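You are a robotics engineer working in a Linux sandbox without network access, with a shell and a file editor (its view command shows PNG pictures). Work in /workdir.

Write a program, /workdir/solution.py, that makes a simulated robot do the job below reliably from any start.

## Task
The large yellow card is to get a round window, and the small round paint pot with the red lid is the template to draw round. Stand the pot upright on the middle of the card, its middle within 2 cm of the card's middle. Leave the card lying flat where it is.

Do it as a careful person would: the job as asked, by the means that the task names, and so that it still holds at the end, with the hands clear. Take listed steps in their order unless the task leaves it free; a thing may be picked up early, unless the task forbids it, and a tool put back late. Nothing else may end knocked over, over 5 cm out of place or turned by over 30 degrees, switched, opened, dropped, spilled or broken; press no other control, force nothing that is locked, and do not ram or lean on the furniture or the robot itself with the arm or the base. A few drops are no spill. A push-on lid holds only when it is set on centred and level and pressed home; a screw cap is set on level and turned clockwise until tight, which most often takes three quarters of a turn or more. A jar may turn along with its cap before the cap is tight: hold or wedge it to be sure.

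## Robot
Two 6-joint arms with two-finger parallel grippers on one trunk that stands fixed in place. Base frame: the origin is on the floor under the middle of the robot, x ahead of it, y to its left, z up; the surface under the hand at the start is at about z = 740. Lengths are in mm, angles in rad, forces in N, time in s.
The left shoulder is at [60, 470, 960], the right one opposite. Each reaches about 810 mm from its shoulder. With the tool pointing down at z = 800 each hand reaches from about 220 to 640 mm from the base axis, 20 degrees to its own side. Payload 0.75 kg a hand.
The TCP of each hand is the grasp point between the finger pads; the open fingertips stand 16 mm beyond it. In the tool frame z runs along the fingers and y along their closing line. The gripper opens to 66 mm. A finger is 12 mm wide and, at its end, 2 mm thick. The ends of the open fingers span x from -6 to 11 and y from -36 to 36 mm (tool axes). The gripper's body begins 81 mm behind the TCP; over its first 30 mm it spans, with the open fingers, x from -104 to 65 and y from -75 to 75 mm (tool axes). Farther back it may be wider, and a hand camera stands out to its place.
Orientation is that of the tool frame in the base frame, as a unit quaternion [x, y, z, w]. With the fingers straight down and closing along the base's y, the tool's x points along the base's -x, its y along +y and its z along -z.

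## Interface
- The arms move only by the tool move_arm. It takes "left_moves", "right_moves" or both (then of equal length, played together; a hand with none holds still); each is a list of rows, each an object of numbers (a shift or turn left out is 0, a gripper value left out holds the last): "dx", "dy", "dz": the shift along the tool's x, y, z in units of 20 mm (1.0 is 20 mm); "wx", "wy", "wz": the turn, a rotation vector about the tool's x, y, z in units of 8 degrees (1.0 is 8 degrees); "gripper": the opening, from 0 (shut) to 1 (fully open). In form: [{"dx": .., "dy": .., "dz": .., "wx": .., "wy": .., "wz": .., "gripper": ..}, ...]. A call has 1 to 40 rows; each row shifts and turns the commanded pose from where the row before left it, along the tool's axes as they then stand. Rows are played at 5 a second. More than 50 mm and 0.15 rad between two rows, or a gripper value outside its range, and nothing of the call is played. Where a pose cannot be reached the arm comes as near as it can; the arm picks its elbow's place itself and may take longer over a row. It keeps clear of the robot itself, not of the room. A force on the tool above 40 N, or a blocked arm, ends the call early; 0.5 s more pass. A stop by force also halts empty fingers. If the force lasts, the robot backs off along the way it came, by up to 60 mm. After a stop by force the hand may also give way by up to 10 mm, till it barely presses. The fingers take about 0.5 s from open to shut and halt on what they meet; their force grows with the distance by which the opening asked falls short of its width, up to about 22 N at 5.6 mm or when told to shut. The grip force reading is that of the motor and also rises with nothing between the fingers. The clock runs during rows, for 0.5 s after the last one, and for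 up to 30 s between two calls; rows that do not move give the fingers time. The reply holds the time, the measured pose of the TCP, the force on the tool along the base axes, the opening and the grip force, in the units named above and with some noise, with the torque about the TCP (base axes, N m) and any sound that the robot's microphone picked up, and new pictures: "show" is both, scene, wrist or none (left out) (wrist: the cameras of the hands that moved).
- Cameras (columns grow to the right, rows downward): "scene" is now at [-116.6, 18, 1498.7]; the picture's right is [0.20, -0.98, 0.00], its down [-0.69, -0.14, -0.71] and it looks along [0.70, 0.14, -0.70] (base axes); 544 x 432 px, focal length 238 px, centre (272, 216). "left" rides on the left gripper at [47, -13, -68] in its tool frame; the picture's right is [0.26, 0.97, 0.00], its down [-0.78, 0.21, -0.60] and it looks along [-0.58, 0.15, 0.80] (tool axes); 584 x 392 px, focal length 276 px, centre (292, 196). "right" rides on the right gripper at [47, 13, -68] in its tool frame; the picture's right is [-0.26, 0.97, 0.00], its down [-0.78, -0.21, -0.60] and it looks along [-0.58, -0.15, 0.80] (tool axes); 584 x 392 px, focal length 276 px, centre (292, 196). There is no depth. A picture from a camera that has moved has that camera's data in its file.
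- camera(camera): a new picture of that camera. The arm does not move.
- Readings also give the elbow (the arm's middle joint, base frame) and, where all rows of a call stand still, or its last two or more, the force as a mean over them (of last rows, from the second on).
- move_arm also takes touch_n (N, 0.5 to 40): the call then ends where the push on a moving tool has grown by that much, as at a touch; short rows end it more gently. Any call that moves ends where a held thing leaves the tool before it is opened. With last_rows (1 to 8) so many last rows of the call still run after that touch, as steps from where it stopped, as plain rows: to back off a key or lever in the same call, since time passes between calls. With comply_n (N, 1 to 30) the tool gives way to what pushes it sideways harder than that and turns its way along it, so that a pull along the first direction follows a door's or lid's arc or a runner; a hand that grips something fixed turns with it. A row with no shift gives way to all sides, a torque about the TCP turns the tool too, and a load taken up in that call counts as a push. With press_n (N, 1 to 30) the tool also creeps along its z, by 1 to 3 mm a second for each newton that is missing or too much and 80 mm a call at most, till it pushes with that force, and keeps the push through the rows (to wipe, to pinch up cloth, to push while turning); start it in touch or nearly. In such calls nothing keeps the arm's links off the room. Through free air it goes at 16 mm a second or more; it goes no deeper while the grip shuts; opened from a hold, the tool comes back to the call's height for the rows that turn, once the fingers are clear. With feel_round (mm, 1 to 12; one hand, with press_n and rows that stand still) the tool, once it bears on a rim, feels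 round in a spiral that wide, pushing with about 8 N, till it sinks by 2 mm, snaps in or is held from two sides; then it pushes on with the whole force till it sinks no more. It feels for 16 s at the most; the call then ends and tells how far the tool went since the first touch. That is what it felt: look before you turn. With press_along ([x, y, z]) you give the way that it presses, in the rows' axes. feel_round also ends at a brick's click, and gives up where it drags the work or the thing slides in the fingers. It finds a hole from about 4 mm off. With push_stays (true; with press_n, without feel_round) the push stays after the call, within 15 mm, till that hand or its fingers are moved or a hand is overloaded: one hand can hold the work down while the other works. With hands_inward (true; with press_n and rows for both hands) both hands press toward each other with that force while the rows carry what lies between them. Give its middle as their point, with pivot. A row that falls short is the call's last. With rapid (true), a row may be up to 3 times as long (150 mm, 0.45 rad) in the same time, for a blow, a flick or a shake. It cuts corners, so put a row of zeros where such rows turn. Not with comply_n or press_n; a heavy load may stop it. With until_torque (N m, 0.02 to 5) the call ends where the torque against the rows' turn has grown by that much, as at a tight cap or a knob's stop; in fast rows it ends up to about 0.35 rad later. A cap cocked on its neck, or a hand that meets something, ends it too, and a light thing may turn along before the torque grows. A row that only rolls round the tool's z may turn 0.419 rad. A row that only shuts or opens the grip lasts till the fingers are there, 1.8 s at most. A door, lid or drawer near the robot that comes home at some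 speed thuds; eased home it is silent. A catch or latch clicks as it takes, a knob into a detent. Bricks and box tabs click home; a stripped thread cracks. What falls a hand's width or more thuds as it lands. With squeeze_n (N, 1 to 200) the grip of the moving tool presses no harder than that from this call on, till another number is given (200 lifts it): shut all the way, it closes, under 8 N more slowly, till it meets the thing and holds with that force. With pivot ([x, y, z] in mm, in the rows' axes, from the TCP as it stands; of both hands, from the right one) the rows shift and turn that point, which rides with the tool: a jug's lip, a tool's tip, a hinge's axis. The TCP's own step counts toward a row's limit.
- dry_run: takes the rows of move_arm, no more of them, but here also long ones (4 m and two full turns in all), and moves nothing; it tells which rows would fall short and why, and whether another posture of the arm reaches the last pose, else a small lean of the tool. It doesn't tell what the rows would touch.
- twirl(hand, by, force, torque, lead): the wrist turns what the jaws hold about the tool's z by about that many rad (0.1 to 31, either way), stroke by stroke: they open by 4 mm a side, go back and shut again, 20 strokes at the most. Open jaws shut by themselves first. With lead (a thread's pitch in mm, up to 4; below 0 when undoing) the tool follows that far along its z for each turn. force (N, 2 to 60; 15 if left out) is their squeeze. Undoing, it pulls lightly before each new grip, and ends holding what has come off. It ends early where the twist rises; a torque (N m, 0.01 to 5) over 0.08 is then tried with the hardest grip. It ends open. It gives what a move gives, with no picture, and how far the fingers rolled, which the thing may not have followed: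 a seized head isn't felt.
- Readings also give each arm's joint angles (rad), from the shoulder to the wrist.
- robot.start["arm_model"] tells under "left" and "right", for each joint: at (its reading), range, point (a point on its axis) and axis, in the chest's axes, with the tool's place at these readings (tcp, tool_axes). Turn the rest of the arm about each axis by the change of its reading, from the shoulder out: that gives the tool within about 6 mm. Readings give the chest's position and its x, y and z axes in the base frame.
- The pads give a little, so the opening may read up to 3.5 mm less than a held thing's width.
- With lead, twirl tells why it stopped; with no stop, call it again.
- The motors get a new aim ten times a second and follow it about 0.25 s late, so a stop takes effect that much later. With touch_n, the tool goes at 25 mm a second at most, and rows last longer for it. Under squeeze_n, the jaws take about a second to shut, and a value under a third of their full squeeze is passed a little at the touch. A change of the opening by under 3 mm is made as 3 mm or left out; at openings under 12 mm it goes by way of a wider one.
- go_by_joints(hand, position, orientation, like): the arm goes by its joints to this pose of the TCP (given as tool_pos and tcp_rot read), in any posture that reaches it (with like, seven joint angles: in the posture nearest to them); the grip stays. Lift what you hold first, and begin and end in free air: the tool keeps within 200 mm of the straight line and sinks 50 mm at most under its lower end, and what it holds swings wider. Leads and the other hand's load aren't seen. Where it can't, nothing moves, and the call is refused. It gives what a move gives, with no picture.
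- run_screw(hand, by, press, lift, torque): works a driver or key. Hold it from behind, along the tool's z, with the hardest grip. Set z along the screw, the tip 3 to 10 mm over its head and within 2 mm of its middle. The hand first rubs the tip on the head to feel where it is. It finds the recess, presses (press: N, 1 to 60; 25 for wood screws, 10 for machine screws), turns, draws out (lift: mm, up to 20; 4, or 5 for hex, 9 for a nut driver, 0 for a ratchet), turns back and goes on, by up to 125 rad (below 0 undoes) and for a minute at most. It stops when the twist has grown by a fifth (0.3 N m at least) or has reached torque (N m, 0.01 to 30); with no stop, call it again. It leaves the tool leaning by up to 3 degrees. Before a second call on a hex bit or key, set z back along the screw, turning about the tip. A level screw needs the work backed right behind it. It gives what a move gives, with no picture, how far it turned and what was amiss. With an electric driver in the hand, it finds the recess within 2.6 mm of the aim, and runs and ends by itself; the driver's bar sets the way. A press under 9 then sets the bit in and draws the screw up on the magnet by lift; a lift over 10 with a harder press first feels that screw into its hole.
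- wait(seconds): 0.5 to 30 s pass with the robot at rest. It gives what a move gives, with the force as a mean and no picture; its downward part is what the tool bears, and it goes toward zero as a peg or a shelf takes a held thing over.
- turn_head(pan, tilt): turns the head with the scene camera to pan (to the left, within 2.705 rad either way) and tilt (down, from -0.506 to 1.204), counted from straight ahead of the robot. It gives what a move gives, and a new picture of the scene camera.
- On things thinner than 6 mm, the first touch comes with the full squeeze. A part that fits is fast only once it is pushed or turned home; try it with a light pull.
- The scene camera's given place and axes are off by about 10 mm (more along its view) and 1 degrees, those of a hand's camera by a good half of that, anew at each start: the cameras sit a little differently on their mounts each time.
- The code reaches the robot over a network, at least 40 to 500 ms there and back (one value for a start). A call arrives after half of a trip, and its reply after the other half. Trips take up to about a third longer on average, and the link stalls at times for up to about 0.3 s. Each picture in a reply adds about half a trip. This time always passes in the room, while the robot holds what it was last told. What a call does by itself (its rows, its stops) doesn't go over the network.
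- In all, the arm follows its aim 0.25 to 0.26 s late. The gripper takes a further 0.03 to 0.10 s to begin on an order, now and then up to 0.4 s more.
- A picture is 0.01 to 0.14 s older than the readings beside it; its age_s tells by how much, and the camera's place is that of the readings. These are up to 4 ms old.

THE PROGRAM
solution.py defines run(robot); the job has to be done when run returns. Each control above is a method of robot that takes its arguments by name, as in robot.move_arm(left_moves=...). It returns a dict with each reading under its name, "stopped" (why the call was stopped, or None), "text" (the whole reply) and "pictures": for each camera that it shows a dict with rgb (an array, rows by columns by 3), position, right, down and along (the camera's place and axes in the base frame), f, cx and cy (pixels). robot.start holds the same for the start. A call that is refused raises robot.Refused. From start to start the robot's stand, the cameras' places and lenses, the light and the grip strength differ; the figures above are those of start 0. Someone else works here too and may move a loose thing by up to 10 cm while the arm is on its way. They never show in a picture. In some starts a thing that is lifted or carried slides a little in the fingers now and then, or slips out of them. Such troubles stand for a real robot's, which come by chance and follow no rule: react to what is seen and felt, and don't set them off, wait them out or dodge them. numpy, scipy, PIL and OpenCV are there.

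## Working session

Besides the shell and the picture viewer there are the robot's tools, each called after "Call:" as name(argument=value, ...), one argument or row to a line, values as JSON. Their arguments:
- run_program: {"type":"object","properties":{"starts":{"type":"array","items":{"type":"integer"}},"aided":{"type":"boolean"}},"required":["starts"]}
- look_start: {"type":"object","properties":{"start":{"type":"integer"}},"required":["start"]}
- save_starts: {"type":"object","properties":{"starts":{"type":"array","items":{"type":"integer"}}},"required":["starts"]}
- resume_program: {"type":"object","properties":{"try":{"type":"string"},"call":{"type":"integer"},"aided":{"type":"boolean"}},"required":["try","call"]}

Start 0 reads:
clock: 0.0
left_tool_pos: [418.7, 252.2, 999.0]
left_tcp_rot: [0.001, 1.0, 0.003, -0.005]
left_contact_force: [0.5, -0.4, 1.0]
left_ft_torque: [0.02, 0.05, -0.03]
left_width: 66.0
left_grasp_force: 0.0
left_joint angles: [0.546, 0.225, 0.0, 1.48, 0.0, 1.45, 0.543]
left_elbow: [167.0, 405.0, 1239.2]
right_tool_pos: [336.8, -106.8, 974.0]
right_tcp_rot: [-0.001, 1.0, -0.005, -0.004]
right_contact_force: [0.3, 0.0, 1.1]
right_ft_torque: [0.0, -0.01, 0.03]
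right_width: 66.0
right_grasp_force: 0.0
right_joint angles: [0.92, 0.367, 0.0, 1.356, 0.002, 1.433, 0.916]
right_elbow: [159.1, -339.9, 1219.0]
chest position: [-0.0, -0.0, 959.9]
chest axes: [[1.0, 0.0, 0.0], [0.0, 1.0, 0.0], [0.0, 0.0, 1.0]]
head pan, tilt: [0.197, 0.782]
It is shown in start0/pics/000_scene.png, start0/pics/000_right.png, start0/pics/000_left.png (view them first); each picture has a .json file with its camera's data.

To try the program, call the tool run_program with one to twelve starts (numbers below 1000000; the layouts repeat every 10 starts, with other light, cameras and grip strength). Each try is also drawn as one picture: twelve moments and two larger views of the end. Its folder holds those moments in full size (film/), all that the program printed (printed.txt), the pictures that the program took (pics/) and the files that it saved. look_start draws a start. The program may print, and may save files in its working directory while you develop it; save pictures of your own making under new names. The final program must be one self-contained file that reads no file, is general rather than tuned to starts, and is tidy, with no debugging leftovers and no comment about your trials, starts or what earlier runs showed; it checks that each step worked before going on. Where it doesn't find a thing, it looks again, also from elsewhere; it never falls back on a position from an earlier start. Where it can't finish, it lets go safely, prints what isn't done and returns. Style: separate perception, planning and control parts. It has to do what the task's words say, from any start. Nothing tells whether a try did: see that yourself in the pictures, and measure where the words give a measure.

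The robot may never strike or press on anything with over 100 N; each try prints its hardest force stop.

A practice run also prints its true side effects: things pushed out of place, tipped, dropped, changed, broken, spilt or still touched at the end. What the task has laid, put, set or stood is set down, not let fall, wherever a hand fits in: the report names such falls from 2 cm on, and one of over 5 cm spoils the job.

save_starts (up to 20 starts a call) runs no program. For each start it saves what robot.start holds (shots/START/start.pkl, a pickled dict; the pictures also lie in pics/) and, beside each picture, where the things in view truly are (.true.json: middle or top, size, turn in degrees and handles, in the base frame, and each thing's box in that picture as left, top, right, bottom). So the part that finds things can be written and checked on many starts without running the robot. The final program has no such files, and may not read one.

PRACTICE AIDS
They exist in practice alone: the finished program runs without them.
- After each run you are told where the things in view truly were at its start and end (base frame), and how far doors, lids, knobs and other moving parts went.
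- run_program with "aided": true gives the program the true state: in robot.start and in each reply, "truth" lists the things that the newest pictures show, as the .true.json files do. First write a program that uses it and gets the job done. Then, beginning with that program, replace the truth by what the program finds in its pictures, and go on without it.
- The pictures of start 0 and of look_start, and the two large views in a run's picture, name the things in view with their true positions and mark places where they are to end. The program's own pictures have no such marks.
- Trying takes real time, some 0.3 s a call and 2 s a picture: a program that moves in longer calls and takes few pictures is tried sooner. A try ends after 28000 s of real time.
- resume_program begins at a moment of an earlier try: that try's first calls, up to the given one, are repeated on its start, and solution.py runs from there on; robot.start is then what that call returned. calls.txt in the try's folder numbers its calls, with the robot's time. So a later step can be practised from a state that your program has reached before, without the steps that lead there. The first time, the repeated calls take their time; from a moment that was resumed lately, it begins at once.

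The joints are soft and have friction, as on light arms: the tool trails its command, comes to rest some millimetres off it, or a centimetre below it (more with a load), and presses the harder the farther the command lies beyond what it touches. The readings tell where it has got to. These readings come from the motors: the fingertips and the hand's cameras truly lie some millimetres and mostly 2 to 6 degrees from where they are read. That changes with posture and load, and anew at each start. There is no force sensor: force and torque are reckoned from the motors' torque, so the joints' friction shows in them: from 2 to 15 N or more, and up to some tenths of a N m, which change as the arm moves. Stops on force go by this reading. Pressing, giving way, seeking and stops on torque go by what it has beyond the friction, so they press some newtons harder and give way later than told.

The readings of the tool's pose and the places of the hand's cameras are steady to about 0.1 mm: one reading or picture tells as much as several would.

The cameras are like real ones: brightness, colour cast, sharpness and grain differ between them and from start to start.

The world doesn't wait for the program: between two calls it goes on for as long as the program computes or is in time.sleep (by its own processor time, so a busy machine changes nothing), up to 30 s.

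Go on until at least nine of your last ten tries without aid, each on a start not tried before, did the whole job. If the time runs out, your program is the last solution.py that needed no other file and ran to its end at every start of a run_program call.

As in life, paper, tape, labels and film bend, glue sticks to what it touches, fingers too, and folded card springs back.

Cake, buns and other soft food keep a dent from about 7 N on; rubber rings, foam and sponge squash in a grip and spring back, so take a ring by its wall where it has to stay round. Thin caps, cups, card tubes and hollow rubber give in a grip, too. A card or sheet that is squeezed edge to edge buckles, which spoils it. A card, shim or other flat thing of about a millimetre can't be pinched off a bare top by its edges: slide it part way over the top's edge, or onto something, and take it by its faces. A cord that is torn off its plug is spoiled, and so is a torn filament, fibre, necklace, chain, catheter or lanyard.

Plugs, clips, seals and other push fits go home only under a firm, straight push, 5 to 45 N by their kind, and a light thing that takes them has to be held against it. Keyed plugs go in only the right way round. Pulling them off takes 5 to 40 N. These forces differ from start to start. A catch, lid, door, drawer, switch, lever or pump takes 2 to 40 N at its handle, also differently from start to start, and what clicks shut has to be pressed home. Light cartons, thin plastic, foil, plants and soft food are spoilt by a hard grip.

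```bash
cd /workdir; ls -laR . | head -50; cat start0/pics/*.json; nproc; python3 -c "import cv2, scipy, numpy; print(cv2.__version__, scipy.__version__, numpy.__version__)"
```

```text
.:
total 16
drwxr-xr-x  4 agent agent 4096 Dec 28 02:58 .
drwxr-xr-x 22 root  root  4096 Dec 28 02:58 ..
drwxr-xr-x  2 agent agent 4096 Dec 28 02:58 pics
drwxr-xr-x  3 agent agent 4096 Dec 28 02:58 start0

./pics:
total 8
drwxr-xr-x 2 agent agent 4096 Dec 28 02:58 .
drwxr-xr-x 4 agent agent 4096 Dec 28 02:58 ..

./start0:
total 12
drwxr-xr-x 3 agent agent 4096 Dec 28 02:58 .
drwxr-xr-x 4 agent agent 4096 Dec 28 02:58 ..
drwxr-xr-x 2 agent agent 4096 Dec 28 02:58 pics

./start0/pics:
total 1128
drwxr-xr-x 2 agent agent   4096 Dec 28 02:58 .
drwxr-xr-x 3 agent agent   4096 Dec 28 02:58 ..
-rw-r--r-- 1 agent agent    194 Jan  1  1970 000_left.json
-rw-r--r-- 1 agent agent 394814 Jan  1  1970 000_left.png
-rw-r--r-- 1 agent agent    196 Jan  1  1970 000_right.json
-rw-r--r-- 1 agent agent 381443 Jan  1  1970 000_right.png
-rw-r--r-- 1 agent agent    194 Jan  1  1970 000_scene.json
-rw-r--r-- 1 agent agent 348446 Jan  1  1970 000_scene.png
{"position": [371.9, 239.9, 1067.1], "right": [-0.2543, 0.9671, 0.01], "down": [0.7826, 0.1996, 0.5896], "along": [0.5683, 0.1578, -0.8076], "f": 276.2, "cx": 292.0, "cy": 196.0, "age_s": 0.094}{"position": [290.1, -93.8, 1041.9], "right": [0.2556, 0.9667, -0.0121], "down": [0.781, -0.1991, 0.592], "along": [0.5698, -0.1607, -0.8058], "f": 276.2, "cx": 292.0, "cy": 196.0, "age_s": 0.076}{"position": [-116.6, 18.0, 1498.7], "right": [0.1953, -0.9807, 0.0], "down": [-0.691, -0.1376, -0.7097], "along": [0.696, 0.1386, -0.7045], "f": 238.3, "cx": 272.0, "cy": 216.0, "age_s": 0.075}2
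4.12.0 1.16.1 2.3.5
```

View /workdir/start0/pics/000_scene.png

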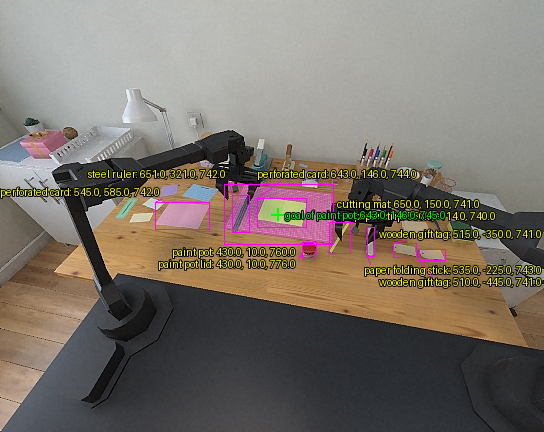

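View /workdir/start0/pics/000_right.png

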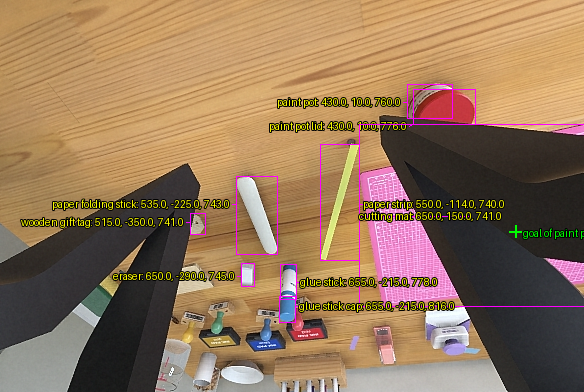

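View /workdir/start0/pics/000_left.png

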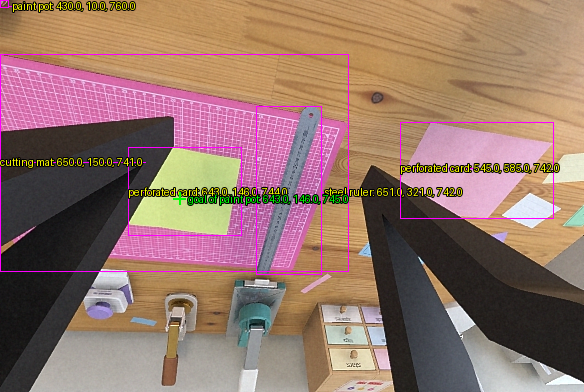

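Call:
save_starts(
  starts=[0,1,2,3,4,5,6,7,8,9,10,11,12,13,14,15,16,17,18,19],
)

```text
shots/0: start.pkl, pics/000_scene.true.json, pics/000_right.true.json, pics/000_left.true.json
shots/1: start.pkl, pics/000_scene.true.json, pics/000_right.true.json, pics/000_left.true.json
shots/2: start.pkl, pics/000_scene.true.json, pics/000_right.true.json, pics/000_left.true.json
shots/3: start.pkl, pics/000_scene.true.json, pics/000_right.true.json, pics/000_left.true.json
shots/4: start.pkl, pics/000_scene.true.json, pics/000_right.true.json, pics/000_left.true.json
shots/5: start.pkl, pics/000_scene.true.json, pics/000_right.true.json, pics/000_left.true.json
shots/6: start.pkl, pics/000_scene.true.json, pics/000_right.true.json, pics/000_left.true.json
shots/7: start.pkl, pics/000_scene.true.json, pics/000_right.true.json, pics/000_left.true.json
shots/8: start.pkl, pics/000_scene.true.json, pics/000_right.true.json, pics/000_left.true.json
shots/9: start.pkl, pics/000_scene.true.json, pics/000_right.true.json, pics/000_left.true.json
shots/10: start.pkl, pics/000_scene.true.json, pics/000_right.true.json, pics/000_left.true.json
shots/11: start.pkl, pics/000_scene.true.json, pics/000_right.true.json, pics/000_left.true.json
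shots/12: start.pkl, pics/000_scene.true.json, pics/000_right.true.json, pics/000_left.true.json
shots/13: start.pkl, pics/000_scene.true.json, pics/000_right.true.json, pics/000_left.true.json
shots/14: start.pkl, pics/000_scene.true.json, pics/000_right.true.json, pics/000_left.true.json
shots/15: start.pkl, pics/000_scene.true.json, pics/000_right.true.json, pics/000_left.true.json
shots/16: start.pkl, pics/000_scene.true.json, pics/000_right.true.json, pics/000_left.true.json
shots/17: start.pkl, pics/000_scene.true.json, pics/000_right.true.json, pics/000_left.true.json
shots/18: start.pkl, pics/000_scene.true.json, pics/000_right.true.json, pics/000_left.true.json
shots/19: start.pkl, pics/000_scene.true.json, pics/000_right.true.json, pics/000_left.true.json
```

```bash
cd /workdir; ls shots/0 shots/0/pics; cat shots/0/pics/000_scene.true.json; echo; python3 -c "
import pickle
s=pickle.load(open('shots/0/start.pkl','rb'))
for k,v in s.items():
    if k=='pictures':
        for c,p in v.items(): print(c,{a:(b if a!='rgb' else b.shape) for a,b in p.items()})
    else: print(k,repr(v))
"
```

```text
shots/0:
pics
start.pkl

shots/0/pics:
000_left.json
000_left.png
000_left.true.json
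000_right.json
000_right.png
000_right.true.json
000_scene.json
000_scene.png
000_scene.true.json
{"time_s": 0.0, "things": [{"name": "paint pot", "centre": [430.0, 10.0, 760.0], "size": [48.0, 48.0, 40.0], "yaw": -90.0, "tilt": 0, "foot_top_z": [740.0, 780.0], "box": [302, 251, 315, 259]}, {"name": "perforated card", "centre": [643.0, 146.0, 744.0], "corners": [[722.0, 243.0, 742.0], [572.0, 249.0, 742.0], [564.0, 50.0, 742.0], [714.0, 44.0, 742.0]], "top_z": 745.0, "own_corners": [[572.0, 249.0, 742.0], [564.0, 50.0, 742.0], [714.0, 44.0, 742.0], [722.0, 243.0, 742.0]], "lies_open": 1.0, "box": [257, 198, 306, 227]}, {"name": "paint pot lid", "centre": [430.0, 10.0, 776.0], "size": [53.0, 53.0, 12.0], "yaw": -90.0, "tilt": 0, "foot_top_z": [770.0, 782.0], "box": [302, 242, 316, 255]}, {"name": "paper strip", "centre": [550.0, -114.0, 740.0], "corners": [[649.0, -151.0, 740.0], [456.0, -69.0, 740.0], [452.0, -78.0, 740.0], [645.0, -160.0, 740.0]], "top_z": 740.0, "own_corners": [[452.0, -78.0, 740.0], [645.0, -160.0, 740.0], [649.0, -151.0, 740.0], [456.0, -69.0, 740.0]], "lies_open": 1.0, "box": [329, 222, 350, 253]}, {"name": "paper folding stick", "centre": [535.0, -225.0, 743.0], "size": [150.0, 25.0, 7.0], "yaw": -4.0, "tilt": 3, "foot_top_z": [739.0, 748.0], "box": [367, 227, 374, 256]}, {"name": "steel ruler", "centre": [651.0, 321.0, 742.0], "size": [335.0, 25.0, 1.0], "yaw": 179.0, "tilt": 0, "foot_top_z": [742.0, 743.0], "box": [232, 195, 249, 232]}, {"name": "cutting mat", "centre": [650.0, 150.0, 741.0], "size": [450.0, 310.0, 2.0], "yaw": -90.0, "tilt": 0, "foot_top_z": [740.0, 742.0], "box": [224, 184, 333, 244]}, {"name": "glue stick cap", "centre": [655.0, -215.0, 816.0], "size": [24.0, 24.0, 27.0], "yaw": -90.0, "tilt": 0, "foot_top_z": [802.0, 829.0]},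 {"name": "wooden gift tag", "centre": [515.0, -350.0, 741.0], "size": [80.0, 45.0, 3.0], "yaw": -96.0, "tilt": 0, "foot_top_z": [740.0, 743.0], "box": [393, 243, 416, 257]}, {"name": "glue stick", "centre": [655.0, -215.0, 778.0], "size": [23.0, 23.0, 77.0], "yaw": -90.0, "tilt": 0, "foot_top_z": [740.0, 817.0]}, {"name": "eraser", "centre": [650.0, -290.0, 745.0], "size": [50.0, 20.0, 11.0], "yaw": -22.0, "tilt": 0, "foot_top_z": [740.0, 751.0]}, {"name": "perforated card", "centre": [545.0, 585.0, 742.0], "corners": [[623.0, 488.0, 740.0], [616.0, 687.0, 740.0], [467.0, 682.0, 740.0], [474.0, 483.0, 740.0]], "top_z": 742.0, "own_corners": [[467.0, 682.0, 740.0], [474.0, 483.0, 740.0], [623.0, 488.0, 740.0], [616.0, 687.0, 740.0]], "lies_open": 1.0, "box": [155, 202, 209, 229]}, {"name": "wooden gift tag", "centre": [510.0, -445.0, 741.0], "size": [80.0, 45.0, 3.0], "yaw": -85.0, "tilt": 0, "foot_top_z": [740.0, 743.0], "box": [419, 249, 445, 260]}]}
stopped None
text 'clock: 0.0\nleft_tool_pos: [418.7, 252.2, 999.0]\nleft_tcp_rot: [0.001, 1.0, 0.003, -0.005]\nleft_contact_force: [0.5, -0.4, 1.0]\nleft_ft_torque: [0.02, 0.05, -0.03]\nleft_width: 66.0\nleft_grasp_force: 0.0\nleft_joint angles: [0.546, 0.225, 0.0, 1.48, 0.0, 1.45, 0.543]\nleft_elbow: [167.0, 405.0, 1239.2]\nright_tool_pos: [336.8, -106.8, 974.0]\nright_tcp_rot: [-0.001, 1.0, -0.005, -0.004]\nright_contact_force: [0.3, 0.0, 1.1]\nright_ft_torque: [0.0, -0.01, 0.03]\nright_width: 66.0\nright_grasp_force: 0.0\nright_joint angles: [0.92, 0.367, 0.0, 1.356, 0.002, 1.433, 0.916]\nright_elbow: [159.1, -339.9, 1219.0]\nchest position: [-0.0, -0.0, 959.9]\nchest axes: [[1.0, 0.0, 0.0], [0.0, 1.0, 0.0], [0.0, 0.0, 1.0]]\nhead pan, tilt: [0.197, 0.782]'
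clock 0.0
left_tool_pos [418.7, 252.2, 999.0]
left_tcp_rot [0.001, 1.0, 0.003, -0.005]
left_contact_force [0.5, -0.4, 1.0]
left_ft_torque [0.02, 0.05, -0.03]
left_width 66.0
left_grasp_force 0.0
left_joint angles [0.546, 0.225, 0.0, 1.48, 0.0, 1.45, 0.543]
left_elbow [167.0, 405.0, 1239.2]
right_tool_pos [336.8, -106.8, 974.0]
right_tcp_rot [-0.001, 1.0, -0.005, -0.004]
right_contact_force [0.3, 0.0, 1.1]
right_ft_torque [0.0, -0.01, 0.03]
right_width 66.0
right_grasp_force 0.0
right_joint angles [0.92, 0.367, 0.0, 1.356, 0.002, 1.433, 0.916]
right_elbow [159.1, -339.9, 1219.0]
chest position [-0.0, -0.0, 959.9]
chest axes [[1.0, 0.0, 0.0], [0.0, 1.0, 0.0], [0.0, 0.0, 1.0]]
head pan, tilt [0.197, 0.782]
scene {'position': array([-116.6,   18. , 1498.7]), 'right': array([ 0.1953, -0.9807,  0.    ]), 'down': array([-0.691 , -0.1376, -0.7097]), 'along': array([ 0.696 ,  0.1386, -0.7045]), 'f': 238.3, 'cx': 272.0, 'cy': 216.0, 'age_s': 0.075, 'rgb': (432, 544, 3)}
right {'position': array([ 290.1,  -93.8, 1041.9]), 'right': array([ 0.2556,  0.9667, -0.0121]), 'down': array([ 0.781 , -0.1991,  0.592 ]), 'along': array([ 0.5698, -0.1607, -0.8058]), 'f': 276.2, 'cx': 292.0, 'cy': 196.0, 'age_s': 0.076, 'rgb': (392, 584, 3)}
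left {'position': array([ 371.9,  239.9, 1067.1]), 'right': array([-0.2543,  0.9671,  0.01  ]), 'down': array([0.7826, 0.1996, 0.5896]), 'along': array([ 0.5683,  0.1578, -0.8076]), 'f': 276.2, 'cx': 292.0, 'cy': 196.0, 'age_s': 0.094, 'rgb': (392, 584, 3)}
arm_model {'left': {'at': [0.54576, 0.22497, 0.0, 1.48021, 0.0, 1.44985, 0.54332], 'range': [[-3.05433, 3.05433], [-1.81514, 1.22173], [0.0, 0.0], [0.03491, 3.10669], [-3.05433, 3.05433], [-1.8326, 2.19911], [-3.05433, 3.05433]], 'point': [[60.0, 470.0, -48.0], [60.0, 470.0, 0.0], [60.0, 470.0, 0.0], [166.8, 405.1, 279.2], [336.2, 302.3, 252.4], [420.9, 250.8, 239.0], [419.7, 251.6, 134.2]], 'axis': [[0.0, 0.0, -1.0], [0.519, 0.8547, 0.0], [0.0, 0.0, 0.0], [0.519, 0.8547, 0.0], [-0.847, 0.5144, 0.1339], [0.5191, 0.8547, 0.0001], [0.0115, -0.007, 0.9999]], 'slides': [False, False, False, False, False, False, False], 'tcp': [418.7, 252.2, 39.2], 'tool_axes': [[-0.9999, 0.0016, 0.0107], [0.0017, 1.0, 0.007], [-0.0107, 0.007, -0.9999]]}, 'right': {'at': [0.91909, 0.36582, 0.0, 1.35595, 0.00105, 1.43361, 0.91717], 'range': [[-3.05433, 3.05433], [-1.81514, 1.22173], [0.0, 0.0], [0.03491, 3.10669], [-3.05433, 3.05433], [-1.8326, 2.19911], [-3.05433, 3.05433]], 'point': [[60.0, -470.0, -48.1], [60.0, -470.0, 0.0], [60.0, -470.0, 0.0], [158.8, -340.5, 258.8], [278.8, -183.3, 228.8], [338.7, -104.7, 213.7], [337.8, -105.8, 109.0]], 'axis': [[0.0, 0.0, 1.0], [-0.795, 0.6066, 0.0], [0.0, 0.0, 0.0], [-0.795, 0.6066, 0.0], [0.5997, 0.786, -0.1505], [-0.7949, 0.6067, 0.0011], [-0.0093, -0.0104, -0.9999]], 'slides': [False, False, False, False, False, False, False], 'tcp': [336.9, -106.7, 14.0], 'tool_axes': [[-1.0, -0.0009, 0.0085], [-0.001, 0.9999, -0.0103], [-0.0085, -0.0104, -0.9999]]}}
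```

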